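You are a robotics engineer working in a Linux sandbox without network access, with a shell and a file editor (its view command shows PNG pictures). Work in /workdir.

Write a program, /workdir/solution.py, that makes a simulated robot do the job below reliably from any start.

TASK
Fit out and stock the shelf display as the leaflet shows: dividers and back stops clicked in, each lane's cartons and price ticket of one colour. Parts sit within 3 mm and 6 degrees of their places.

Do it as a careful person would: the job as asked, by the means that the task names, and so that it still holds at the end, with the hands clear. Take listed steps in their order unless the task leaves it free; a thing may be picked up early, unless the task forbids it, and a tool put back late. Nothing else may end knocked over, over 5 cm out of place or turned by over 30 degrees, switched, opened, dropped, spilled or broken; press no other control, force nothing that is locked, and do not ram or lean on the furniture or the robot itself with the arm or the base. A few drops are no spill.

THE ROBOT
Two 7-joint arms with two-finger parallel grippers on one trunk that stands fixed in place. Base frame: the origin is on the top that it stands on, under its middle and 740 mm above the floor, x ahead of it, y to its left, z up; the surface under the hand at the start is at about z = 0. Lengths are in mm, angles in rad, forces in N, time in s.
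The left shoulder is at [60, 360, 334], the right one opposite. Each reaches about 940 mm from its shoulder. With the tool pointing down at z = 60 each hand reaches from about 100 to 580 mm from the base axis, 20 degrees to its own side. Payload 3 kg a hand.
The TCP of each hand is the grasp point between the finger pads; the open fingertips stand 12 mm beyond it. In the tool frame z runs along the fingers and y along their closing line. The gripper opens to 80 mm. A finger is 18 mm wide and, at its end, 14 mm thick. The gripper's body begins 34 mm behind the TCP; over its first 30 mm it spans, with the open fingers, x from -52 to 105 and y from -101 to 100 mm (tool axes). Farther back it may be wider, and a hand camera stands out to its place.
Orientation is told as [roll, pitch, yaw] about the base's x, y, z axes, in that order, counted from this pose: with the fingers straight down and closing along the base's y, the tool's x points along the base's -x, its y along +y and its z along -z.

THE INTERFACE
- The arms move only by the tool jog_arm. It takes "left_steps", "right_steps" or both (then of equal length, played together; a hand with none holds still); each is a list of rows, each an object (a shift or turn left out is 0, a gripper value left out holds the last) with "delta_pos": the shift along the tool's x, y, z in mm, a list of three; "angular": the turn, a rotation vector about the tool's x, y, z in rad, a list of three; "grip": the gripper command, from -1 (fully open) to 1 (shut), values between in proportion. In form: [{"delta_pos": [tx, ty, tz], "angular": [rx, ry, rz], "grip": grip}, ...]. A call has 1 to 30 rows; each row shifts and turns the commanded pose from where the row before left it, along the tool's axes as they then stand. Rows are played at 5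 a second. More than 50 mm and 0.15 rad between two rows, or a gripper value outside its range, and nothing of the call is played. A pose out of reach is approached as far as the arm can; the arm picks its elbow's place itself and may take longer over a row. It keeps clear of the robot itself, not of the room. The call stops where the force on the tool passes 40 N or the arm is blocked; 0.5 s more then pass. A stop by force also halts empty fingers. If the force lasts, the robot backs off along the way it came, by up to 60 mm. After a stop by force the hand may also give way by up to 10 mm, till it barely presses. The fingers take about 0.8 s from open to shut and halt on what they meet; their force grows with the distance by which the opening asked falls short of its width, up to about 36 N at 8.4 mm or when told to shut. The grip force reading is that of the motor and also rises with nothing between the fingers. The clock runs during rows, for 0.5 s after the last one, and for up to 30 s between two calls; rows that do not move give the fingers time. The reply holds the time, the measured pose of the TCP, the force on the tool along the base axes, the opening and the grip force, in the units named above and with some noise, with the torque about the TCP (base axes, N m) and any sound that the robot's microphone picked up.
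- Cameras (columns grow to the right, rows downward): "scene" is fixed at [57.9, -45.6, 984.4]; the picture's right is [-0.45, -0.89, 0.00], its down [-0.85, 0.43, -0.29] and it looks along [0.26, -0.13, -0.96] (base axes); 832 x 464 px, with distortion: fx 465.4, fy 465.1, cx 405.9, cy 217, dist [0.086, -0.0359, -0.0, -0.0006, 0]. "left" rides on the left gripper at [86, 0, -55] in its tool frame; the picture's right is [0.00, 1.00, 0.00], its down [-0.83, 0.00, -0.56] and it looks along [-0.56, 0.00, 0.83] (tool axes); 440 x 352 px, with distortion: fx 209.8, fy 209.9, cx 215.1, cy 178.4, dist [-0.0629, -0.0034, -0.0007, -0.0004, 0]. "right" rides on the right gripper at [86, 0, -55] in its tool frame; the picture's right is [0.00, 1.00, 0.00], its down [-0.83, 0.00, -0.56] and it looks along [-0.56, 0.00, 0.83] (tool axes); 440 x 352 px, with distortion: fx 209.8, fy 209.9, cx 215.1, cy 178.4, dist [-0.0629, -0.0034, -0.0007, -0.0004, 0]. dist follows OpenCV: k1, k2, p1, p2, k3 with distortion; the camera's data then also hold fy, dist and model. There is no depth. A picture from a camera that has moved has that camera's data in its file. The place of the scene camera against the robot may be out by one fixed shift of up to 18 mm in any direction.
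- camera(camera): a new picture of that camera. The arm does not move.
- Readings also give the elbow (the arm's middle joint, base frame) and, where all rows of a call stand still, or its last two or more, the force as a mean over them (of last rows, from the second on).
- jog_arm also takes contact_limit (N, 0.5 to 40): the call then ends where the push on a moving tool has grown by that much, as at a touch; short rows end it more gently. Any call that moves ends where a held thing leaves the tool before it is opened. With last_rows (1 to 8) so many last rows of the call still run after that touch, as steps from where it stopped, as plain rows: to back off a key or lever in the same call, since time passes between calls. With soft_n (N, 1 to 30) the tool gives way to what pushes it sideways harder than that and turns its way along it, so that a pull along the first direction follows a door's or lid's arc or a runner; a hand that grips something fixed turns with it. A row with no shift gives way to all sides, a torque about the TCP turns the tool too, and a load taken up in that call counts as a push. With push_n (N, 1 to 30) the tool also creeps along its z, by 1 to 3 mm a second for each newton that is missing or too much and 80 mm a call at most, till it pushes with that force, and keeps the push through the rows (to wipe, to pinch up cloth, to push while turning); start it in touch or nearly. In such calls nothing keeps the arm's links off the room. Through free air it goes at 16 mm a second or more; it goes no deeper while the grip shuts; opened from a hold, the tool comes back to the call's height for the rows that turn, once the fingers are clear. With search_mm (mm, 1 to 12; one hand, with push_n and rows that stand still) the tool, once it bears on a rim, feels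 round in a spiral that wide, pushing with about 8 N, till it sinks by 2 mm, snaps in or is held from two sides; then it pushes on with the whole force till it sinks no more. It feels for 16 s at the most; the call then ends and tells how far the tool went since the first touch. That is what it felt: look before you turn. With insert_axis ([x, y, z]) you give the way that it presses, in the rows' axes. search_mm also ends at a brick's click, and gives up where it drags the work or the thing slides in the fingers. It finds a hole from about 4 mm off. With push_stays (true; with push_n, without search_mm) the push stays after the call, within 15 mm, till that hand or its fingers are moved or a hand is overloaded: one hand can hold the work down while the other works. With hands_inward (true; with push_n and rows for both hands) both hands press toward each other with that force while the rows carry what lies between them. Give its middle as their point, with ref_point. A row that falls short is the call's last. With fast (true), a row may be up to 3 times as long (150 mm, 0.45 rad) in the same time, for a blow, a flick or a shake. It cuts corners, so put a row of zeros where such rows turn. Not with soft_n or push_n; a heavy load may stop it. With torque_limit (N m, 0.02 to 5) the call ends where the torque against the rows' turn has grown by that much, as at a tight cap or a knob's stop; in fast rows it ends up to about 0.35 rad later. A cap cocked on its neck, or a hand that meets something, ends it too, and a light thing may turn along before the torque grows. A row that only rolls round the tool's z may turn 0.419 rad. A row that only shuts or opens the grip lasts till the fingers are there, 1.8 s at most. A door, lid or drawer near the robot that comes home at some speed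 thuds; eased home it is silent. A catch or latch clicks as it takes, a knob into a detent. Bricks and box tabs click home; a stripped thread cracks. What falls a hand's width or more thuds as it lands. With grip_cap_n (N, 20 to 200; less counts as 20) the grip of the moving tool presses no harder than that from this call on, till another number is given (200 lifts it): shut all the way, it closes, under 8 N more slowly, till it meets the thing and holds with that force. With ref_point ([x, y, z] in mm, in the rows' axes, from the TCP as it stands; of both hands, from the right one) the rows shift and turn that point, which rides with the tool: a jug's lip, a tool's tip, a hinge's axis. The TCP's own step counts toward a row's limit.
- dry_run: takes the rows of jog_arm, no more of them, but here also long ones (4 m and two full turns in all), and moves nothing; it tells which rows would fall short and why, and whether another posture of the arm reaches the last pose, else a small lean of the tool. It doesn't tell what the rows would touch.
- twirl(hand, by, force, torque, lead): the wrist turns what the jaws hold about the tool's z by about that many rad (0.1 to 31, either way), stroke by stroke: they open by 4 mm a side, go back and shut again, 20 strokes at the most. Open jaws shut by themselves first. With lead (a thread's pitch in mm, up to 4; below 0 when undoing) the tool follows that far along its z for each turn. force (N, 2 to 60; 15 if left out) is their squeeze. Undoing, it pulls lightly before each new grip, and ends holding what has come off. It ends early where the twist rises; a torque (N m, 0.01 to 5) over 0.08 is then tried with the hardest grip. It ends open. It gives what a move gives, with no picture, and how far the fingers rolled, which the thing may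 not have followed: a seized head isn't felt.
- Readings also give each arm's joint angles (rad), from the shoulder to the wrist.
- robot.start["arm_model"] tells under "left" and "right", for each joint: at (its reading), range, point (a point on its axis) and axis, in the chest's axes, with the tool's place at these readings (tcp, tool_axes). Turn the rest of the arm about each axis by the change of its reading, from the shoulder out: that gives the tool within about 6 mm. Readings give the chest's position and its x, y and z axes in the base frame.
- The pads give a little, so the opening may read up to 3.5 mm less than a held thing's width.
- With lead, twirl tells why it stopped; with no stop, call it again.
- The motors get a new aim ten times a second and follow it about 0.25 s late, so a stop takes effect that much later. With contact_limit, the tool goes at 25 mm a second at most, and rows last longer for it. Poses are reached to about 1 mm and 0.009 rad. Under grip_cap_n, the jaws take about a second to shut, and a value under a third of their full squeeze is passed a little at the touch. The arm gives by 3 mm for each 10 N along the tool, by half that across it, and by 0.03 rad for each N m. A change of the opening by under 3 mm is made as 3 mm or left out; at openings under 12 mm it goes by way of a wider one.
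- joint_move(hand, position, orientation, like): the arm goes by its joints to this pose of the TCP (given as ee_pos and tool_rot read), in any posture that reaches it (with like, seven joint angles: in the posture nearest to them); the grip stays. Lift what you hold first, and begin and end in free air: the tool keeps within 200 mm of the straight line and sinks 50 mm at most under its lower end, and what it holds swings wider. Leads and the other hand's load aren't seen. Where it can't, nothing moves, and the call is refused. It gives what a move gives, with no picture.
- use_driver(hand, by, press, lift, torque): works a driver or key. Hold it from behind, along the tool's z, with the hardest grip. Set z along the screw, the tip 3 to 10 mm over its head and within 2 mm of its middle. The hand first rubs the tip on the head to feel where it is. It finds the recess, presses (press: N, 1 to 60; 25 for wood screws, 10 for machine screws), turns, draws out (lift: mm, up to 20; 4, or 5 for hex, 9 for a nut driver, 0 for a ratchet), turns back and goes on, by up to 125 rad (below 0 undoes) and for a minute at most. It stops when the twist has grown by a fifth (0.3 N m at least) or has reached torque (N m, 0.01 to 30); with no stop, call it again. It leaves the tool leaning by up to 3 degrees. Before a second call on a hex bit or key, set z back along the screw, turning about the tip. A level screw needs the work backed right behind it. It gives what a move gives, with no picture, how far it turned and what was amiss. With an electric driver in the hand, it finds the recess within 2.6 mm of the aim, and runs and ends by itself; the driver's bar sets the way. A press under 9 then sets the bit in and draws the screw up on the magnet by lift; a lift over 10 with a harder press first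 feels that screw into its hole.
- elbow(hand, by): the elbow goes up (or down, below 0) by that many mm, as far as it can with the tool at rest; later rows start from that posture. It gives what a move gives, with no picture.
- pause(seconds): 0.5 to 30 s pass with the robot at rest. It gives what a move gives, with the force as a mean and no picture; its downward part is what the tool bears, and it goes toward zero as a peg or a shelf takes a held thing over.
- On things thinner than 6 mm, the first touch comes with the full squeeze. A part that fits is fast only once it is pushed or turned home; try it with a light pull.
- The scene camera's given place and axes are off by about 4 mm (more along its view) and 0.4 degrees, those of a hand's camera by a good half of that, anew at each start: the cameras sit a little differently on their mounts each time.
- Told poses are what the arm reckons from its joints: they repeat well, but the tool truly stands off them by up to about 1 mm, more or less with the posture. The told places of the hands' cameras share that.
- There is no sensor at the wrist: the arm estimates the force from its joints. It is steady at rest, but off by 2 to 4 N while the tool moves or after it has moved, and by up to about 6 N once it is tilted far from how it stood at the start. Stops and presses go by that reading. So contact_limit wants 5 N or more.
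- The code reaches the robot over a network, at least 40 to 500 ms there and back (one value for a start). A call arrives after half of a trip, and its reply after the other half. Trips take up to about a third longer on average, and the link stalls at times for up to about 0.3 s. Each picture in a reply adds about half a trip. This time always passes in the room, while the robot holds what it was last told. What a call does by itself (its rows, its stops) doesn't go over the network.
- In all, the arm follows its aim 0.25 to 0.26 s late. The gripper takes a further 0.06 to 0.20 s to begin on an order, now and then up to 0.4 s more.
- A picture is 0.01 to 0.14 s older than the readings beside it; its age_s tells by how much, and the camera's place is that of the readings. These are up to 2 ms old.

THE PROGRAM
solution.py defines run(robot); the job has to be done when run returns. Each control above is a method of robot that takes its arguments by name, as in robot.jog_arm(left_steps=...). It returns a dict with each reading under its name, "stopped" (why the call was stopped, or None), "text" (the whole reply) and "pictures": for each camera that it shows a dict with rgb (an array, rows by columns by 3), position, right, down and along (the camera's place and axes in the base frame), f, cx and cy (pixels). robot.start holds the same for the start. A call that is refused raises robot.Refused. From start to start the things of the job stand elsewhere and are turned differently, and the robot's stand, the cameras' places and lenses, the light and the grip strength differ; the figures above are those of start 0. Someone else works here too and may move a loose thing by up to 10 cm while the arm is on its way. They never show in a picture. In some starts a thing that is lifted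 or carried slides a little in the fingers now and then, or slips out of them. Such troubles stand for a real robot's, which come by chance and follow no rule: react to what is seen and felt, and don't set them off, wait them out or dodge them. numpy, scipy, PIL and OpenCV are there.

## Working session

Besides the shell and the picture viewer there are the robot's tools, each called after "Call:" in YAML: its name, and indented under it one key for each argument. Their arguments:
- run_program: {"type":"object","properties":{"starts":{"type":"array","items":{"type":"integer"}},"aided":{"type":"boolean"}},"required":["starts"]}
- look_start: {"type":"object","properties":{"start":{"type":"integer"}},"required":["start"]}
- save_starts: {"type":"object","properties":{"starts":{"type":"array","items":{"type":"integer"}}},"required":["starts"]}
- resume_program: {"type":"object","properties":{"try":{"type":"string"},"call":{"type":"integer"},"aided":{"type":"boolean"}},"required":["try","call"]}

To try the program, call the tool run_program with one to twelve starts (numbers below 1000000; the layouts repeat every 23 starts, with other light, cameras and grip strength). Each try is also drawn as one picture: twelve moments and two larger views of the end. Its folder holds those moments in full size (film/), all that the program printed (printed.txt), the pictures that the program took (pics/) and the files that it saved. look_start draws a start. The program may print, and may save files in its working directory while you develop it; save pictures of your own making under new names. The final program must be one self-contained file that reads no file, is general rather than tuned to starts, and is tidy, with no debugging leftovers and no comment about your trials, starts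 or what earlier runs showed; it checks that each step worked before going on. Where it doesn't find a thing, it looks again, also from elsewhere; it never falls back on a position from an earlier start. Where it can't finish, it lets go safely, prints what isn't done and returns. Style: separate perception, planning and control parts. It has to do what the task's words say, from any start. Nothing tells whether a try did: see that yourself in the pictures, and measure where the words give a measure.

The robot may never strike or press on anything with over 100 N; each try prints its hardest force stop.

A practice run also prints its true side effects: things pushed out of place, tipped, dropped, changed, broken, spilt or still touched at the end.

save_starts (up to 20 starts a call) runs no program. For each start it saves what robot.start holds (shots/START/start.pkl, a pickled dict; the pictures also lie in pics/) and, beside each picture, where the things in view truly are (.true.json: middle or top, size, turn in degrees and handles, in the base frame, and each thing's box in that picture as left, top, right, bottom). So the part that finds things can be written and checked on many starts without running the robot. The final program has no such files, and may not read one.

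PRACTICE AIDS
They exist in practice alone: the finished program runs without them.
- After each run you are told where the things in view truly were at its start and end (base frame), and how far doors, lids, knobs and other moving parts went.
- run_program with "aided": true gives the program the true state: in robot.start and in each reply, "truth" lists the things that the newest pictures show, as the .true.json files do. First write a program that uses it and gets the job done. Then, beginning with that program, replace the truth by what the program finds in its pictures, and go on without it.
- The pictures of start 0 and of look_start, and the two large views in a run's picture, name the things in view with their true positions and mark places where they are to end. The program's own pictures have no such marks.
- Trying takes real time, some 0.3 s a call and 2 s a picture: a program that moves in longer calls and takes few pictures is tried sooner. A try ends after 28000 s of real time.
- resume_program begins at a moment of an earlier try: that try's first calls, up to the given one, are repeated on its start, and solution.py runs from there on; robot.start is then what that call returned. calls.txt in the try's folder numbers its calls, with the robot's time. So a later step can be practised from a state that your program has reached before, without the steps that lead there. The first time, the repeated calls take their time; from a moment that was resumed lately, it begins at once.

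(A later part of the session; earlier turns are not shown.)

```bash
cd /workdir; cat src/k_handler.py
```

```text
# =============================================================================
# CONTROL: taking, passing on and leaving parts
# =============================================================================

TOUCH, HARDEST_PUSH = 8.0, 30.0  # N
GENTLE_GRIP, FULL_GRIP = 20, 200
OVERSHOOT = 2.0  # of a finger that opens from a hold
HEADER_SHUNT = 17.0
PROBES = [2.2 * Y, -2.2 * Y, 1.6 * X, -1.6 * X, 0 * X]  # where a divider is set down anew after it has met the rim of its slot
LONGEST_SLIDE = 24.0  # by which a part may sit higher in the fingers than it seems to


class Handler:
    """Handles the parts, looking before each step and checking after it."""

    def __init__(self, arms, watch):
        self.arms, self.watch, self.rig, self.place = arms, watch, arms.rig, arms.place
        self.way_down = {}
        self.alarms = 0

    def perform(self, carry):
        (self.drag if carry.slide else self.carry if carry.take.grasp.width else self.rake)(carry)

    def carry(self, carry):
        part, take = carry.source.part, carry.take
        self._grip(carry.source, take, functools.partial(self._locate, part))
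        held = inverse(self.rig.tool(take.hand)) @ part.pose
        if self.rig.opening(take.hand) < take.grasp.width + 2.5:
            held = squared(held, take.grasp)
        self.arms.take_hold(Hold(part, take.hand, held, take.grasp, carry.target))
        self.place.parts.remove(part)
        part.moves += 1
        self._lift()
        if carry.handover:
            self._pass_on(carry.handover, carry.leave)
        self.leave(carry.target, carry.leave)

    def drag(self, carry):
        """Slides a board over the bench."""
        def locate(views, doubt):
            return self._locate_board(board, views[-1], doubt) @ carry.source.on_board

        hand, board = carry.take.hand, carry.source.board
        self._grip(carry.source, carry.take, locate)
        grip = inverse(carry.slide[0]) @ self.rig.aim[hand]
        self.rig.jog(hand, *[where @ grip for where in carry.slide[1:]], step=3, contact_limit=HARDEST_PUSH)
        self.rig.jog(hand, self.rig.corrected(hand, carry.slide[-1] @ grip), step=2, contact_limit=HARDEST_PUSH)
        self.rig.jog(hand, rest=3, soft_n=3)
        self.place.move(board, self.rig.tool(hand) @ inverse(grip))
        self.rig.set_fingers(hand, carry.leave.opening)
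        self.way_down[hand] = carry.leave.tools
        self.withdraw()
        self._locate_board(board, self.arms.look(hand), 8.0)

    def rake(self, carry):
        """Draws a part over the bench with the shut fingers bearing on it."""
        part, hand, tools = carry.source.part, carry.take.hand, carry.take.tools
        shift = carry.target.where[:3, 3] - carry.source.where[:3, 3]
        part.moves += 1
        self._arrive(carry.take)
        tools = moved_along(tools, self._locate(part, [self.arms.look(hand)], 5.0) @ carry.take.grasp.tool)
        self.rig.set_fingers(hand, 0)
        self._come_down(hand, tools[:-1] + [shifted(tools[-1], 6 * Z)], carry.source)
        self.rig.press(hand, TOUCH)
        bearing = self.rig.aim[hand]
        self.rig.press(hand, TOUCH, shifted(bearing, shift), rest=0)
        self.way_down[hand] = moved_along(carry.leave.tools, self.rig.aim[hand])
        part.pose = shifted(part.pose, (self.rig.aim[hand] - bearing)[:3, 3] * (1, 1, 0))
        self.withdraw()
        self.watch.update(self.arms.look_round(part.middle(), 260, (0.0, 2.1, -2.1)), part.middle())

    def leave(self, station, access):
        """Puts the held part down, or into its socket or clip."""
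        hold, hand = self.arms.hold, access.hand
        hold.tries += 1
        self._arrive(access)
        where = self._look_to_leave(station, 6.0)
        if np.any(np.array(apart(where @ inverse(hold.pose), access.tools[-1])) > (3.0, 0.04)):
            raise Setback(f"the {hold.part.name} needs another way down")
        tools = moved_along(access.tools, where @ inverse(hold.pose))
        upper, lower = cut_at_hover(tools, hand_boxes(hold.grasp.span) + hold.boxes(), self.place.things(), 6.5)
        self._come_down(hand, upper, station)
        where = self._look_to_leave(station, 2.5)
        tools = moved_along(upper[-1:] + lower, where @ inverse(hold.pose))
        if not self._insert(tools, station):
            self._check_reach(hand, station)
            hold.misses += 1
            hold.part.mishaps[hand, hold.grasp] += 1
            raise Setback(f"the {hold.part.name} did not go home")
        opening = max(access.opening, self.rig.opening(hand) + 3.3)
        if hold.part.kind is CARTON:
            self._rise_clear(hand, opening)
        self.rig.set_fingers(hand, opening)
        self.arms.hold = None
        self.place.note(hold.part, shifted(where, (station.where[2, 3] - where[2, 3]) * Z), station.seat)
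        self.withdraw(upper[-1][2, 3])
        self._check_left(hold.part, self.arms.look(hand))
        self.withdraw()
        self.alarms = 0
        if hold.part.kind is HEADER and not station.seat:  # its ends do not show from above
            self.watch.update(self.arms.look_round(where[:3, 3], 290, yaw_of(where) + SIDES), where[:3, 3])

    def let_go(self):
        """Lowers the held part till it touches something, and lets go of it."""
        hold, start = self.arms.hold, self.rig.aim[self.arms.hold.hand]
        self.way_down[hold.hand] = [start]
        self.rig.jog(hold.hand, shifted(start, -self.arms.load().corners()[..., 2].min() * Z), step=5, contact_limit=TOUCH)
        self.rig.set_fingers(hold.hand, hold.grasp.span + 2 * TAKING_PLAY)
        self.arms.drop_hold("had to be let go")

    def withdraw(self, height=np.inf):
        """Takes each hand back up the way it came, at first straight up; it stays below `height` if that is given."""
        for hand, tools in list(self.way_down.items()):
            here = self.rig.aim[hand]
            above = [tool for tool in tools[::-1] if here[2, 3] + 2 < tool[2, 3] <= height + 0.1]
            if above:
                first = shifted(here, min(above[0][2, 3] - here[2, 3], 25) * Z)
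                self.rig.jog(hand, first, step=5, contact_limit=25)
                self.rig.jog(hand, *above)
            if height == np.inf:
                del self.way_down[hand]

    def _arrive(self, access):
        hand = access.hand
        self.arms.park(other_hand(hand))
        effort = np.linalg.norm((access.joints - self.rig.joints(hand)) * JOINT_SWEEP, axis=1) / 4000
        self.arms.go(hand, access.joints[np.argmin(access.costs + effort)])

    def _check_reach(self, hand, station):
        if self.rig.is_cramped:
            self.place.out_of_reach.append((hand, station.where[:3, 3]))
            raise Setback(f"the {hand} arm is too cramped to work on the {station.part.name} there")

    def _rise_clear(self, hand, opening):
        """The fingers overshoot as they open, so between two cartons they first rise just clear of their tops."""
        cartons = Boxes.joined(part.boxes() for part in self.place.parts if part.kind is CARTON)
        fingers = finger_boxes(opening + 2 * OVERSHOOT)
        tools = [shifted(self.rig.aim[hand], rise * Z) for rise in range(13)]
        clear = next((tool for tool in tools if fingers.at(tool).gap(cartons) > 2.4), tools[0])
        if clear is not tools[0]:
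            self.rig.jog(hand, clear, step=3)

    def _come_down(self, hand, tools, station):
        self.way_down[hand] = tools
        if not self.rig.jog(hand, *tools[1:], step=5, contact_limit=1.5 * TOUCH):
            self._check_reach(hand, station)
            raise Setback(f"the {hand} hand was stopped on its way down", self.rig.tool(hand)[:3, 3])

    def _lower(self, hand, tools):
        """Follows the poses in short stages that make up for the arm's lag; tells whether nothing was touched."""
        return all(self.rig.jog(hand, self.rig.corrected(hand, tool), step=4, contact_limit=TOUCH)
                   for tool in spaced(tools, 14))

    def _locate(self, part, views, doubt):
        """A part's pose by all these pictures, if the newest still shows it there."""
        if self.watch.locate(part, views[-1:], doubt).is_below(0.28):
            raise Setback(f"the {part.name} is not seen where it was", part.middle())
        part.pose = self.watch.locate(part, views, doubt).pose
        return part.pose

    def _locate_board(self, board, view, doubt):
        where = self.watch.locate_board(board, [view], doubt)
        if where is None:
            raise Setback(f"the {board.name} is not seen where it was", self.place.boards[board][:3, 3])
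        return where

    def _check_surroundings(self, view, where):
        """Asks for a new look if something near the work has moved, but not over and over for the same step."""
        spots = self.watch.surprises(view, where[:3, 3]) if self.alarms < 2 else []
        if spots:
            self.alarms += 1
            raise Setback("something has moved", spots[0])

    def _grip(self, station, access, locate):
        """Goes down to a thing, locating it on the way, and shuts the fingers on it."""
        def look_for_goal(doubt, leeway):
            views.append(self.arms.look(hand))
            tool = locate(views, doubt) @ access.grasp.tool
            self._check_surroundings(views[-1], station.where)
            if np.any(np.array(apart(tool, access.tools[-1])) > leeway):
                raise Setback(f"the {part.name} needs another grasp", part.middle() if part.is_loose() else None)
            return tool

        hand, part, views = access.hand, station.part, []
        self.rig.set_fingers(hand, access.opening, grip_cap_n=GENTLE_GRIP if part.kind in (CARTON, TICKET) else FULL_GRIP)
        part.mishaps[hand, access.grasp] += 1
        self._arrive(access)
        goal = look_for_goal(5.0, (4.0, 0.08))
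        upper, lower = cut_at_hover(moved_along(access.tools, goal), hand_boxes(access.opening), self.place.things(), 8.5)
        self._come_down(hand, upper, station)
        goal = look_for_goal(3.0, (6.0, 0.12))
        self._lower(hand, moved_along(upper[-1:] + lower, goal))
        reached = apart(self.rig.tool(hand), goal)[0] < 3.5
        if reached:
            self.rig.set_fingers(hand, 0)
        else:
            self._check_reach(hand, station)
        if not (reached and self.arms.is_gripping(hand, access.grasp)):
            self.rig.set_fingers(hand, access.opening)
            raise Setback(f"the fingers missed the {part.name}", part.middle())
        part.mishaps[hand, access.grasp] -= 1

    def _lift(self):
        hold = self.arms.hold
        free = self.rig.jog(hold.hand, shifted(self.rig.aim[hold.hand], 12 * Z), step=3, contact_limit=2 * TOUCH)
        self.arms.check_hold()
        if not free:
            self.rig.set_fingers(hold.hand, hold.grasp.span + 2 * TAKING_PLAY)
            self.arms.hold = None
            self.place.note(hold.part, hold.part.pose)
            hold.part.mishaps[hold.hand, hold.grasp] += 1
            raise Setback(f"the {hold.part.name} does not come free", hold.part.middle())
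        self.withdraw()
        self.arms.check_hold()

    def _pass_on(self, handover, access):
        hold, grasp = self.arms.hold, access.grasp
        giver, taker = hold.hand, access.hand
        self.arms.go(giver, handover.giver)
        self.arms.check_hold()
        hold.pose = self.watch.locate_held(hold.part, hold.pose, self.rig.look(giver), 0.18)
        if handover_room(hold.true_grasp(), grasp) < 3:
            raise Setback(f"the {hold.part.name} cannot be passed on as it is held")
        self.rig.set_fingers(taker, grasp.width + 14, grip_cap_n=GENTLE_GRIP)
        self.arms.go(taker, handover.taker)
        stand_off = self.rig.aim[taker]
        where = self.rig.tool(giver) @ hold.pose
        for back in (STAND_OFF, 28):
            self.rig.jog(taker, backed(where @ grasp.tool, back), step=4, contact_limit=TOUCH)
            giving = hand_boxes(hold.grasp.width).at(self.rig.tool(giver))
            where = self.watch.locate_offered(hold.part, where, self.rig.look(taker), giving)
        reached = self._lower(taker, [backed(where @ grasp.tool, back) for back in (28, 0)])
        if reached:
            self.rig.set_fingers(taker, 0, grip_cap_n=GENTLE_GRIP if hold.part.kind in (CARTON, TICKET) else FULL_GRIP)
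        if not (reached and self.arms.is_gripping(taker, grasp)):
            self.rig.set_fingers(taker, grasp.width + 14)
            self.rig.jog(taker, stand_off, step=5)
            hold.part.mishaps[giver, hold.grasp] += 1
            raise Setback(f"the {taker} hand missed the {hold.part.name}")
        self.rig.set_fingers(giver, hold.grasp.width + 14)
        held = squared(inverse(self.rig.tool(taker)) @ where, grasp)
        self.arms.take_hold(Hold(hold.part, taker, held, grasp, hold.target))
        self.rig.jog(giver, backed(self.rig.aim[giver], STAND_OFF), step=5, contact_limit=2 * TOUCH)
        self.arms.check_hold()

    def _look_to_leave(self, station, doubt):
        """Where a picture shows the held part's place; how the part is held is measured anew."""
        hold = self.arms.hold
        self.arms.check_hold()
        view = self.rig.look(hold.hand)
        hold.pose = self.watch.locate_held(hold.part, hold.pose, view, 0.08 if hold.misses or hold.part.kind is TICKET else 0.18)
        view = view.without(self.arms.load().grown(1.0))
        where = self._locate_board(station.board, view, doubt) @ station.on_board if station.board else station.where
        self._check_surroundings(view, where)
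        return where

    def _insert(self, tools, station):
        """Lowers the held part along the tool poses till it bears, and presses it home; tells whether it got there."""
        hold, goal, rim, snaps = self.arms.hold, tools[-1], station.rim, self.rig.snaps
        hand, clicks = hold.hand, bool(station.seat) and hold.part.kind.clicks

        def height():
            return self.rig.tool(hand)[2, 3] - goal[2, 3]

        def is_down():
            return abs(height()) < (1.5 if hold.has_slid() else max(rim - 2.5, 4.2))

        def has_clicked():
            return self.rig.snaps > snaps

        self._set_down(hand, tools, rim)
        for probe in PROBES if hold.part.kind is DIVIDER and rim else ():  # pressed on one end, it would turn in the fingers
            if rim - 0.7 < height() < rim + 3:
                goal = shifted(tools[-1], station.where[:3, :3] @ probe)
                self._set_down(hand, [goal], rim)
        is_in = is_down()
        for force in (10, 18, 28, HARDEST_PUSH, HARDEST_PUSH) if clicks else (8, 10) if rim else ():
            self.arms.check_hold()
            if height() > rim + 8 or (has_clicked() if clicks else is_in and height() < 1.3):
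                break
            feeling = {"search_mm": 3} if not is_in else {"soft_n": 3} if force == HARDEST_PUSH else {}
            is_in |= self.rig.press(hand, force, **feeling) or is_down()
            if self.rig.is_cramped:
                return has_clicked() if clicks else is_down()
            if is_in and (feeling and not has_clicked() or not clicks):  # feeling round leaves a part leaning
                straight = between(shifted(goal, height() * Z), self.rig.tool(hand), 0.25)
                self.rig.jog(hand, straight, step=2, contact_limit=TOUCH)
        for side in (-1, 1) if hold.part.kind is HEADER and station.seat and is_in else ():
            if height() > 5:  # it has caught on one end of its slot and hangs askew, till it is slid off that end
                for shift, rest in ((side * HEADER_SHUNT, 5), (0, 14)):
                    self.rig.press(hand, TOUCH, shifted(goal, shift * station.where[:3, 0] + height() * Z), rest=rest)
        self.arms.check_hold()
        if clicks:
            return has_clicked() or is_in and self._clicks_when_eased(hand)
        return is_in and (height() < 2.5 or hold.misses > 0) if rim else height() < 3.5

    def _set_down(self, hand, tools, rim):
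        """Goes along the poses to just over the rim of a socket, and on down till the held part bears."""
        over = [shifted(tools[-1], (rim + lift) * Z) for lift in (4.5, 1.5)]
        if self._lower(hand, [tool for tool in tools if tool[2, 3] > over[0][2, 3]] + over):
            self.rig.jog(hand, self.rig.corrected(hand, shifted(tools[-1], -LONGEST_SLIDE * Z)), step=2, contact_limit=TOUCH)

    def _clicks_when_eased(self, hand):
        """A part that has been pressed in may click only as the hand eases off."""
        snaps, start = self.rig.snaps, self.rig.aim[hand]
        self.rig.jog(hand, shifted(start, 6 * Z), step=1, contact_limit=0.75 * TOUCH)
        if self.rig.snaps > snaps:
            self.rig.jog(hand, start, step=2, contact_limit=2 * TOUCH)
        return self.rig.snaps > snaps

    def _check_left(self, part, view):
        """Makes sure that a part has stayed where it was put."""
        found = self.watch.review(part, [view])
        if found.is_below(0.22) or found.is_above(0.4) and has_strayed(part.kind, part.pose, found.pose, True):
            raise Setback(f"the {part.name} is not seen to stand as it was put", part.middle())


def squared(held, grasp):
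    """A part's pose in the tool's frame once the pads have turned it square and centred it."""
    k = np.abs(held[1, :3]).argmax()
    sine = np.cross(held[:3, k] * np.sign(held[1, k]), Y)
    held = pose(turn=rot_of(unit(sine) * np.arcsin(np.linalg.norm(sine)))) @ held
    return shifted(held, -apply(held, grasp.tool[:3, 3])[1] * Y)


def moved_along(tools, goal):
    """The tool poses, all shifted and turned on the spot as the last one is to reach the goal."""
    shift, turn = goal[:3, 3] - tools[-1][:3, 3], goal[:3, :3] @ tools[-1][:3, :3].T
    return [pose(tool[:3, 3] + shift, turn @ tool[:3, :3]) for tool in tools]


def cut_at_hover(tools, body, things, room):
    """A way down in two parts, cut where the body first comes within `room` of the things."""
    for k, ends in enumerate(zip(tools, tools[1:]), 1):
        chain = spaced(ends, 3)
        for hover, tool in zip(chain, chain[1:]):
            if body.at(tool).gap(things) < room:
                return tools[:k] + [hover], tools[k:]
    return tools, tools[-1:]
```

```bash
cd /workdir; W=170 dev/tx.sh 44 63 350 495 | cut -c1-170
```

```text
 350 753.3 shut 2.9 29.1 [1.1 -1.1 1.8] 
 358 767.5 held [0.2 0.1 0.2 -0 -0.1 0.1] [0.61, 0.49, 0.44, 0.58] 
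 358 767.5 base [-0.6 -0.5 -0.1 0 0 -0.2] m0.61 n1520
 360 775.9 held [-0 0.1 -0 -0.1 0.1 0.1] [0.76, 0.51, 0.48, 0.75] 
 360 775.9 base [-0.1 0.1 -0.2 0 0 -0.] m0.57 n539
 363 780.4 ins [0.2 0 11.8] [-0.2 -1.8 0.5] 
 364 782.0 ins [0.1 0.1 10.2] [-0.3 -1.5 0.6] row 3 (right hand): touch 
 365 795.6 ins [6.7 0.1 2.5] [1.1 -1.6 -0.4] {'push_n': 8, 'search_mm': 3} row 10 (right hand): it sank and bears again, or is held from two sides; the commanded pose is 
 366 797.0 ins [1.9 0 3.5] [3.8 -1.5 1.1] 
 367 799.9 ins [2.8 0 2.6] [2 -2.3 7.8] {'push_n': 10} 
 368 801.1 ins [2.3 -0.2 2.9] [6.4 -1.1 6.9] 
 368 801.1 SETBACK the fence did not go home
 370 806.8 RELEAVE [414 -368.5 7 -6.7 0.] right c0.7 w3 o17.0 tip[-0 0 21.] lean15 n2 h140 q[0 -0.2 -0 2.6 0 1 -3.1]
 372 807.8 held [0 0 -0 0 0 -0.] [0.47, 0.42, 0.21, 0.53] 
 372 807.8 base [-0.1 -0 -0.2 0 0 -0.1] m0.62 n1523
 374 816.6 held [0 0.1 0 0 -0 -0.1] [0.67, 0.46, 0.43, 0.68] 
 374 816.6 base [0.1 -0.1 -0.2 0 0 -0.] m0.58 n527
 377 821.1 ins [0.3 -0.3 11.5] [0.3 -0.7 1.4] 
 378 823.2 ins [0.8 0.1 4.] [0.4 -2 -0.4] row 6 (right hand): touch 
 379 826.0 ins [1.1 -0.1 3.7] [0.4 -1.1 8.9] {'push_n': 8} 
 380 827.1 ins [0.8 0.2 3.7] [3.4 -3.2 6.1] 
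 381 829.9 ins [1.1 0.1 3.5] [3.6 -2.7 10.4] {'push_n': 10} 
 382 831.0 ins [0.9 0 3.6] [3.6 -2.3 10.6] 
 386 835.1 review fence* [413.8 -368.7] [0 -0.4 0 0 0 0.8] m0.64 n60 t0.0 v1 
 388 841.0 CARRY fence [208.4 -513.4 8 -106.6 0.] -> [348.3 -360.9 7 -6.9 0.] seat cost 4.9
 take right c3.4 w3 o17.0 tip[0 0 27.] lean15 n3 h140 q[-0.9 -0.3 -0.4 2.8 -2.2 -0.4 -0.3]
 leave right c1.2 w3 o17.0 tip[0 0 27.] lean15 n2 h140 q[0.1 -0.5 -0.1 2.8 -0 1 -3.]
 393 852.7 locate5 fence [208.4 -513.4] [0.2 0.2 0 0 0 1.] m0.74 n84 t0.0 v1 
 393 852.7 locate5 fence [208.4 -513.4] [0.2 0.2 0 0 0 1.] m0.74 n84 t0.0 v1 
 396 862.2 locate3 fence [208.6 -513.7] [0.3 -0.5 0 0 0 0.2] m0.72 n79 t0.0 v1 
 396 862.2 locate3 fence [208.6 -513.7] [0.2 -0.2 0 0 0 -0.6] m0.70 n148 t0.0 v2 
 400 867.8 shut 2.2 28.7 [-1.4 -1 2.9] 
 403 872.1 jog [208.6 -517.1 80.4] [-1 -1.3 -1.5] row 3 (right hand): the held thing left the tool; the commanded pose is now the measured one 
 403 872.1 SETBACK the fence slipped out of the fingers
 403 872.1 LOOK AGAIN [209 -514 50.] ['fence']
 417 897.9 UPDATE 3 [209 -514 50.]
 417 897.9 base [0.8 -0.7 0.4 0 0 0.2] m0.72 n2390
 417 897.9 rack [-0.1 0 -0.2 0 0 -0.1] m0.57 n99
 417 897.9 tray [-0.3 0.4 -0 0 0 0.] m0.56 n983
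 441 954.4 UPDATE 11 [209 -514 50.]
 441 954.4 base [0.2 0.4 -0.2 0 0 -0.] m0.64 n16074
 441 954.4 rack [-0.3 -0.2 -0.2 0 0 -0.1] m0.63 n815
 441 954.4 tray [0.1 0.1 -0.2 0 0 0.] m0.50 n2457
 441 954.4 review green ticket [162.9 -500.6] [0 0 0 0 0 -0.1] m0.49 n812 t1.0 v11 
 441 954.4 review orange ticket [121 -644.1] [0 0.1 0 0 0 -0.2] m0.43 n804 t0.9 v11 
 441 954.4 CHANGED fence [206.2 -513.4 8 -107.4 0.] 
 441 954.4 CARRY fence [206.2 -513.4 8 -107.4 0.] -> [349.3 -361.3 7 -6.7 0.] seat cost 4.9
 take right c3.3 w3 o17.0 tip[0 0 27.] lean15 n3 h140 q[-1 -0.3 -0.3 2.8 -2.2 -0.4 -0.4]
 leave right c1.1 w3 o17.0 tip[0 0 27.] lean15 n2 h140 q[0 -0.5 -0.1 2.8 -0 1 -3.]
 446 992.7 locate5 fence [206.2 -513.4] [0.2 -0.7 0 0 0 -0.] m0.64 n84 t0.0 v1 
 446 992.7 locate5 fence [206.2 -513.4] [0.2 -0.7 0 0 0 -0.] m0.64 n84 t0.0 v1 
 449 1002.2 locate3 fence [205.4 -513.4] [0.4 -0.1 0 0 0 -0.] m0.59 n79 t0.0 v1 
 449 1002.2 locate3 fence [205.4 -513.4] [0.1 0 0 0 0 -0.1] m0.61 n163 t0.0 v2 
 453 1008.0 shut 2.6 28.9 [0.8 -0.2 2.9] 
 456 1015.9 PRINT refused 456 joint_move it found no way there; nothing moved [-0.7 -0.6 -0.3 2.7 -1.4 0 -1.2]
 461 1024.0 held [0 0.1 0 -0 0 0.] [0.42, 0.33, 0.21, 0.36] 
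 461 1024.0 base [-0.9 0.5 -0.3 0 0 -0.1] m0.61 n1326
 463 1032.2 held [0.1 0.2 0 -0 0 0.] [0.66, 0.59, 0.48, 0.5] 
 463 1032.2 base [0.2 -0.4 -0 0 0 -0.] m0.54 n645
 466 1036.5 ins [-0.1 -0.2 11.] [0.1 -1.7 1.3] 
 467 1038.5 ins [0.8 0.2 4.9] [1.7 -1.3 1.6] row 6 (right hand): touch 
 468 1041.3 ins [0.7 -0.1 4.8] [2.5 -1.7 6.2] {'push_n': 8} 
 469 1042.6 ins [0.8 0 4.7] [0.8 -1.2 4.6] row 1 (right hand): touch 
 470 1045.4 ins [1.1 -0 4.7] [-1.4 -0.8 11.3] {'push_n': 10} 
 471 1046.4 ins [1.1 0.2 4.7] [2.4 -1.8 10.3] 
 471 1046.4 SETBACK the fence did not go home
 473 1051.8 RELEAVE [348.5 -361.1 7 -6.9 0.] right c1.2 w3 o17.0 tip[-0 0 27.] lean15 n2 h140 q[0 -0.5 -0.1 2.8 0 1 -3.]
 475 1052.9 held [0.1 -0.1 0.1 0 -0 -0.] [0.45, 0.33, 0.21, 0.38] 
 475 1052.9 base [-0 0.1 -0.2 0 0 0.1] m0.61 n1314
 477 1061.0 held [2.4 0.1 5.3 -0 5.9 0.] [0.67, 0.73, 0.48, 0.53] 
 477 1061.0 base [0.4 0.2 -0.1 0 0 -0.1] m0.55 n660
 480 1065.4 ins [-0.3 0.2 11.6] [0.8 -1.2 1.4] 
 481 1067.4 ins [0.4 -0.3 6.2] [0.3 -2.2 1.1] row 6 (right hand): touch 
 482 1079.8 ins [2.6 2.1 1.2] [0.6 -5.9 2.2] {'push_n': 8, 'search_mm': 3} row 10 (right hand): it sank and bears again, or is held from two sides; the commanded pose is 
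 483 1081.2 ins [2 0.9 1.6] [3.9 -3.7 3.9] 
 484 1084.0 ins [2.3 0.9 1.4] [2.3 -4.3 10.7] {'push_n': 10} 
 485 1085.0 ins [2 0.6 1.5] [5.7 -2.9 9.4] 
 489 1089.3 review fence* [348.8 -360.9] [-0 -0.1 0 0 0 0.6] m0.51 n61 t0.0 v1 
 491 1095.3 LOOK AGAIN [357 -297 0.] []
```

```bash
cd /workdir; cat src/e_zwatch.py src/l_job.py
```

```text
# =============================================================================
# PERCEPTION: keeping up with what moves
# =============================================================================

FOUND = 0.3  # the least score of a part that is found anew
NEIGHBOURHOOD = 150.0
STRAYING = {FENCE: 1.8, TICKET: 2.0, CARTON: 2.3, HEADER: 4.2}  # a leaning part seems shifted as far as its top is
FREE_STANDING = [(STOP, "purple")] + [(CARTON, colour) for colour in LANE_COLOURS]


@dataclass
class Sighting(Fit):
    """A part's fit, how well the colours bear it out (0 for white parts), and a score from all the evidence."""
    tint: float
    score: float

    def is_above(self, match):
        return self.seen >= ENOUGH_EDGES and self.match >= match

    def is_below(self, match):
        return self.seen >= ENOUGH_EDGES and self.match < match

    def is_gone(self):
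        return self.is_below(0.25) and self.tint <= 0


class Watch:
    """Keeps what is known of the workplace in step with new pictures."""

    def __init__(self, place):
        self.place = place

    def locate(self, part, views, doubt, free=False, turned=np.eye(4)):
        """Fits a part near its known pose; only a `free` fit changes its height and its tilt."""
        kind, where, others = part.kind, part.pose @ turned, self.place.things([part])
        doubts = (doubt, doubt, 2 * doubt / kind.size[:2].max(), min(doubt, 4.0), *[min(doubt / 35, 0.12)] * 2)
        count = 6 if free else 3
        for _ in range(4 if free else 1):
            found = fit(part.edges, kind.boxes, where, views, doubts[:count], ALL_MOVES[:count], others)
            where, is_steady = found.pose, not differ(kind, where, found.pose, 1.0, 0.03)
            if is_steady:
                break
        where = right_way_up(views, part, where, others)
        tint = 0.0 if part.colour == "white" else agreement(views, kind, part.colour, where, others)
        trust = 0.64 if part.colour == "white" else ramp(tint, 0, 0.5)
        match = found.match * (1 - 0.25 * (kind is TICKET) * ramp(where[2, 2], -0.3, -0.7))  # they seldom land on their heads
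        return Sighting(where, match, found.seen, tint, trust * match * found.seen / (found.seen + 60))

    def review(self, part, views, doubt=1.5):
        """A sighting of a part as it is thought to rest, unless it is seen much better in some other way."""
        kind, near = part.kind, self.locate(part, views, doubt)
        ends = [np.eye(4)] + [kind.upside_down] * (kind is TICKET and not is_upright(part.pose))
        leans = (0.0, -0.22, 0.22) if kind in (FENCE, TICKET) else (0.0,)
        far = [self.locate(part, views, 2.5 if lean else 7.0, True, end @ pose(turn=rot_x(lean)))
               for end in ends for lean in leans]
        is_propped = differ(kind, part.pose, self.place.settled(kind, part.pose), 3.0, 0.25)
        lead = 0.0 if is_propped else 0.06 if stands_free(part) and len(views) > 1 else 0.15
        far = [one for one in far if one.beats(near, lead) and self.place.could_rest(part, one.pose)]
        return max(far, key=lambda one: one.match, default=near)

    def note_leaning(self, views):
        """Checks whether the free-standing parts rest squarely, or lean on something."""
        for part in filter(stands_free, list(self.place.parts)):
            self._accept(part, self.review(part, views).pose)

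    def locate_board(self, board, views, doubt):
        """A board's pose as these pictures give it, its height included; None if they show that it is not there."""
        place, where, fixed = self.place, self.place.boards[board], self.place.fixtures(board)
        if board is not BASE and not fixed:
            return where
        model, others = place.model(board), place.things([board] + fixed)
        near, far = (fit(*model, where, views, (by, by, by / 120, 0.8), LEVEL_MOVES, others) for by in (1.5, doubt))
        found = far if far.match > 1.15 * near.match else near
        if found.seen < 2 * ENOUGH_EDGES:
            return where
        if found.match < 0.3:
            return None
        place.move(board, found.pose)
        return found.pose

    def _find_board(self, board, views):
        """Looks all over for a board that someone has moved; a holder is known by the coloured parts in its clips."""
        place, before = self.place, self.place.boards[board]
        if board is BASE:
            return find_base(views)
        guesses = [where @ like @ inverse(part.pose) @ before for part in place.fixtures(board) if part.colour != "white"
                   for _, where in find_loose(views, part.kind, part.colour, part.kind.rests[:1], place.holder_height, Boxes())
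                   for like in part.kind.likenesses]
        return find_holder(place.model(board), [guess for guess in guesses
                                                if np.all(np.array(apart(before, guess)) < (150, 1.5))], views)

    def locate_held(self, part, held, view, lead):
        """A part's pose in the tool's frame. It counts as having slid down if that matches better by `lead`."""
        (x, y, z), tcp, where = view.tool[:3, :3].T, view.tool[:3, 3], view.tool @ held
        others = self.place.things()

        def fitted(guess, direction, *doubts):
            moves = np.array([[*direction, 0, 0, 0], [0, 0, 0, *y], [*np.cross(y, direction), 0, 0, 0], [*y, 0, 0, 0],
                              [0, 0, 0, *x], [0, 0, 0, *z]])
            return fit(part.edges, part.kind.boxes, guess, [view], (*doubts, 0.8, 0.012, 0.012), moves, others, tcp)

        across, down = unit(np.cross(y, apply(where, part.kind.middle) - view.eye)), unit(y * y[2] - Z)
        still = fitted(where, across, 1.5, 0.02, 0.9)
        if still.seen < ENOUGH_EDGES:
            return held
        slid = [fitted(shifted(where, by * down), down, 4.0, 0.15, 0.9) for by in (3, 10, 17)]
        slid.append(fitted(where, across, 3.0, 0.25, 1.5))
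        slid = [one for one in slid if one.match > still.match + lead and one.beats(still, 0.0)
                and part.kind.boxes.at(one.pose).distance(apply(view.tool, PAD_POINTS)).min() < 0]
        return inverse(view.tool) @ max(slid, key=lambda one: one.match, default=still).pose

    def locate_offered(self, part, where, view, giving):
        """The pose of a part that the other hand holds out."""
        return fit(part.edges, part.kind.boxes, where, [view], (3, 3, 0.03, 3, 0.03, 0.03), ALL_MOVES, giving).pose

    def surprises(self, view, point):
        """Spots near a point where a picture misses a free-standing part, or shows one where none is known."""
        place = self.place
        spots = [part.middle() for part in place.parts
                 if stands_free(part) and is_near(part.middle(), point) and self.locate(part, [view], 4.0).is_gone()]
        known = Boxes.joined(part.boxes() for part in place.parts).grown(6.0)
        rest = view.without(known)
        known += (LEAFLET_BOXES.at(place.leaflet) + BASE_BULK.at(place.base) + FOOT_ROOM).grown(15.0)
        for _, colour in FREE_STANDING:
            patches = cv2.morphologyEx((rest.votes(colour) > 0.8).astype(np.uint8), cv2.MORPH_OPEN, np.ones((7, 7)))
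            _, _, stats, centres = cv2.connectedComponentsWithStats(patches)
            for area, centre in zip(stats[1:, cv2.CC_STAT_AREA], centres[1:]):
                spot = view.at_height(centre, 30.0)
                size = area * (np.linalg.norm(spot - view.eye) / view.focal[0]) ** 2
                if (size > 700 and is_near(spot, point) and place.is_open_ground(spot)
                        and not known.blocks(view.eye, spot[None])[0]):
                    spots.append(spot)
        return spots

    def update(self, views, point):
        """Goes by pictures from several sides of a point: finds the boards and the parts there anew."""
        place = self.place
        for board, before in list(place.boards.items()):
            if self.locate_board(board, views, 8.0) is None and (where := self._find_board(board, views)) is not None:
                place.move(board, where)
                place.homes[board] = place.boards[board] @ inverse(before) @ place.homes[board]
        sightings = {part: self.review(part, views, 6.0 if part.is_loose() else 1.5)
                     for part in place.parts if is_near(part.middle(), point, 90.0)}
        for part, found in sightings.items():
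            if found.is_above(0.45):
                self._accept(part, found.pose, not is_near(part.middle(), point) or found.seen < 2 * ENOUGH_EDGES)
        doubtful = {part: found for part, found in sightings.items() if found.is_gone() or found.is_below(due_match(part))}
        unseen = [part for part in place.parts
                  if stands_free(part) and not (part in sightings and sightings[part].seen >= ENOUGH_EDGES)]
        for part in self._search(views, doubtful, unseen):
            if part in doubtful and doubtful[part].is_gone() and doubtful[part].is_below(0.15):
                place.lose(part)

    def _accept(self, part, where, is_rough=False):
        """Notes a part where it is seen; one that needs no click and stands well within an open seat counts as seated."""
        place, kind = self.place, part.kind
        if part.seat and not has_strayed(kind, part.pose, where, is_rough):
            return
        settled = place.settled(kind, where)
        place.note(part, where if differ(kind, where, settled, 1.8, 0.06) else settled)
        for seat in [] if kind.clicks else place.open_seats(SEATS):
            home = place.base @ seat.pose
            if part in place.candidates(seat) and not differ(kind, home, where, 0.8 * STRAYING[kind], 0.06):
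                place.note(part, home, seat)

    def _search(self, views, doubtful, unseen):
        """Looks for lost, doubtful and unseen parts wherever no other is known; returns those that were not found."""
        place, sought = self.place, self.place.lost + list(doubtful) + unseen
        for kind, colour in sorted({(part.kind, part.colour) for part in sought}, key=lambda one: (-one[0].size.sum(), one[1])):
            owners = [part for part in sought if (part.kind, part.colour) == (kind, colour)]
            may_have_fallen = any(part not in unseen for part in owners)
            for score, where in Watch(place.without(doubtful))._strangers(views, kind, colour, may_have_fallen)[:len(owners)]:
                part = min(owners, key=lambda one: misplacement(kind, one.pose, where)[0] + 500 * (one in unseen))
                if score > max(1.3 * doubtful[part].score if part in doubtful else 0.0, FOUND + 0.1 * (part in unseen)):
                    owners.remove(part)
                    sought.remove(part)
                    self._accept(part, where)
        return sought

    def _strangers(self, views, kind, colour, may_have_fallen):
        """Scores and poses of the parts of a kind that the pictures show besides the known ones, the surest first."""
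        place = self.place
        alike = Boxes.joined(part.boxes() for part in place.parts if part.colour == colour).grown(2.0)
        masked = [view.without(alike + LEAFLET_TILES.at(place.leaflet) if colour == "white" else alike) for view in views]
        flat = [where for _, where in find_loose(masked, kind, colour, kind.rests, place.floor_at, place.things())[:4]]
        found = [self.review(Part(kind, colour, where), views) for where in flat + place.sockets(kind) * may_have_fallen]
        for spot in likely_spots(masked, colour, place.is_open_ground(MAP_POINTS)) if may_have_fallen else ():
            found += [self.review(Part(kind, colour, where), views) if kind is TICKET else
                      self.locate(Part(kind, colour, where), views, 4.0, free=True)
                      for where in tumbled_poses(masked, kind, colour, spot, place.solid())]
        stranger = Part(kind, colour, None)
        return separate([(one.score, one.pose) for one in found
                         if place.could_rest(stranger, one.pose) and place.is_open_ground(apply(one.pose, kind.middle))], kind)


def right_way_up(views, part, where, others):
    """A block's outline leaves open which end is its top: the upper one, unless its print tells otherwise."""
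    kind = part.kind
    if len(kind.likenesses) == 1 or kind is TICKET:
        return where
    lead = print_lead(views, kind, part.colour, where, others) if kind.heading and abs(where[2, 2]) < 0.9 else where[2, 2]
    return where @ kind.upside_down if lead < -0.02 else where


def due_match(part):
    """How well a part should match to be trusted where it is; white parts and stops show poorly in their sockets."""
    if part.is_loose():
        return 0.45
    return 0.0 if part.colour == "white" or part.kind is STOP else 0.3 if part.seat else 0.45


def stands_free(part):
    return (part.kind, part.colour) in FREE_STANDING and not part.seat


def is_near(spot, point, more=0.0):
    return np.linalg.norm((spot - point)[:2]) < NEIGHBOURHOOD + more


def has_strayed(kind, home, where, is_rough):
    """Whether a part that is seen at this pose has left its place, or leans in it."""
    return differ(kind, home, where, *((4.2, 0.14) if is_rough or kind.clicks else (STRAYING[kind], 0.09)))


def differ(kind, a, b, distance, angle):
    """Whether two poses of a part lie farther apart than this."""
    return bool(np.any(np.array(misplacement(kind, a, b)) > (distance, angle)))


# =============================================================================
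# THE JOB
# =============================================================================

MOST_SETBACKS = 24  # for each of the leaflet's steps
MOST_DRAGS = 6
SWEEPS = np.linspace((950, 1080), (190, 310), 4).T  # where the cameras go, counted from the wall on the right


class Job:
    def __init__(self, robot):
        self.rig, self.place = Rig(robot), Workplace()
        self.arms, self.watch = Arms(self.rig, self.place), Watch(self.place)
        self.handler = Handler(self.arms, self.watch)
        self.drags = 0
        self.turns = itertools.cycle((0.0, 0.6, -0.6))

    def run(self):
        self.survey()
        if self.place.missing():
            print(f"Nothing is done, as this was not found: {', '.join(self.place.missing())}.")
        else:
            self.assemble()

    def survey(self):
        """Finds the kit, from more places if need be, and calibrates the cameras on it."""
        rig, place = self.rig, self.place
        views = [rig.view(hand, rig.robot.start["pictures"][hand]) for hand in HANDS]
        self._calibrate(views, {view.hand: rough_mount(view, rig.told_mount[view.hand]) for view in views}, [])
        place.note_walls(views)
        for hand in HANDS:
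            self.arms.rise(hand, TALLEST + 50)
        for columns in SWEEPS:
            views += self.arms.sweep(place.right + columns)
            place.note_walls(views)
            place.read_survey(views)
            if place.marks():
                self._calibrate(views, rig.mount, place.marks())
                place.read_survey(views)
            if not place.missing() and not place.lost:
                break
        if not place.missing():
            self.watch.note_leaning(views)

    def _calibrate(self, views, mounts, marks):
        self.rig.mount = calibrate(views, mounts, marks, self.place.things() if marks else Boxes())
        for view in views:
            view.mount_at(self.rig.mount[view.hand])

    def assemble(self):
        """Goes through the leaflet's steps, and once more through those that could not be done."""
        for _ in range(2):
            self.take_steps()
        if self.arms.hold:
            self.attempt(self.handler.let_go)
        for hand in HANDS:
            self.attempt(self.arms.park, hand)
        for seat in self.place.open_seats(SEATS):
            print(f"Not done: the {seat.kind.name} at {seat.pose[:2, 3]} on the base.")

    def take_steps(self):
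        """Takes the earliest step that is not done, and looks whether what stands loose in the display is still right."""
        place, chances = self.place, [3] * len(STEPS)
        while due := [k for k, step in enumerate(STEPS) if chances[k] and place.open_seats(step)]:
            step = STEPS[due[0]]
            self.fill(step)
            chances[due[0]] = 0 if place.open_seats(step) else chances[due[0]] - 1
            if not step[0].kind.clicks:
                self.attempt(self.look_again, place.base[:3, 3], 0.0)

    def fill(self, step):
        """Fills the seats of one step."""
        place, setbacks, may_drag, may_search = self.place, 0, True, True
        for _ in range(6 * len(step) + MOST_SETBACKS):
            seats = place.open_seats(step)
            if self.arms.hold:
                way = way_to_leave(place, self.arms.hold) if self.arms.hold.tries < 10 else None
                done = self.attempt(self.handler.leave, *way) if way else self.attempt(self.handler.let_go)
            elif not seats or setbacks >= MOST_SETBACKS:
                return
            else:
                early = early_drag(place) if may_drag and self.drags < MOST_DRAGS else None
                carry = early or next_carry(place, seats) or freeing_drag(place, seats) or rescue(place, seats)
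                if carry:
                    done = self.attempt(self.handler.perform, carry)
                elif may_search:
                    done = self.attempt(self.search, seats)
                else:
                    return
                self.drags += bool(early)
                may_drag, may_search = bool(early) or not done, bool(carry)
            setbacks += not done

    def attempt(self, action, *arguments):
        """Tries an action; after a setback the hands draw back and the cameras look again."""
        try:
            action(*arguments)
            return True
        except Setback as setback:
            print(setback)
            point = setback.point
        for _ in range(3):
            try:
                self.arms.check_hold()
                self.handler.withdraw()
                if point is not None:
                    self.look_again(point, next(self.turns))
                break
            except Setback as setback:
                print(setback)
                point = point if setback.point is None else setback.point
        return False

    def look_again(self, point, turn):
        """Looks at a spot from three sides, and over the whole bench if a part is missing there."""
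        views = self.arms.look_round(point, 290, yaw_of(self.place.base) + turn + SIDES)
        self.watch.update(views, point)
        if self.place.lost:
            self.watch.update(views + self.arms.sweep(self.place.right + SWEEPS[0]), point)

    def search(self, seats):
        """With no way to go on, looks from nearer and from other sides at the parts needed, and on the boards."""
        place = self.place
        needed = dict.fromkeys(place.lost + [part for seat in seats for part in place.candidates(seat)])
        points = [part.middle() for part in needed] + [where[:3, 3] for where in place.boards.values()]
        for k, point in enumerate(points):
            if place.lost or k < len(needed):
                self.watch.update(self.arms.look_round(point, 230, (1.05, np.pi, -1.05)), point)


def run(robot):
    Job(robot).run()
```

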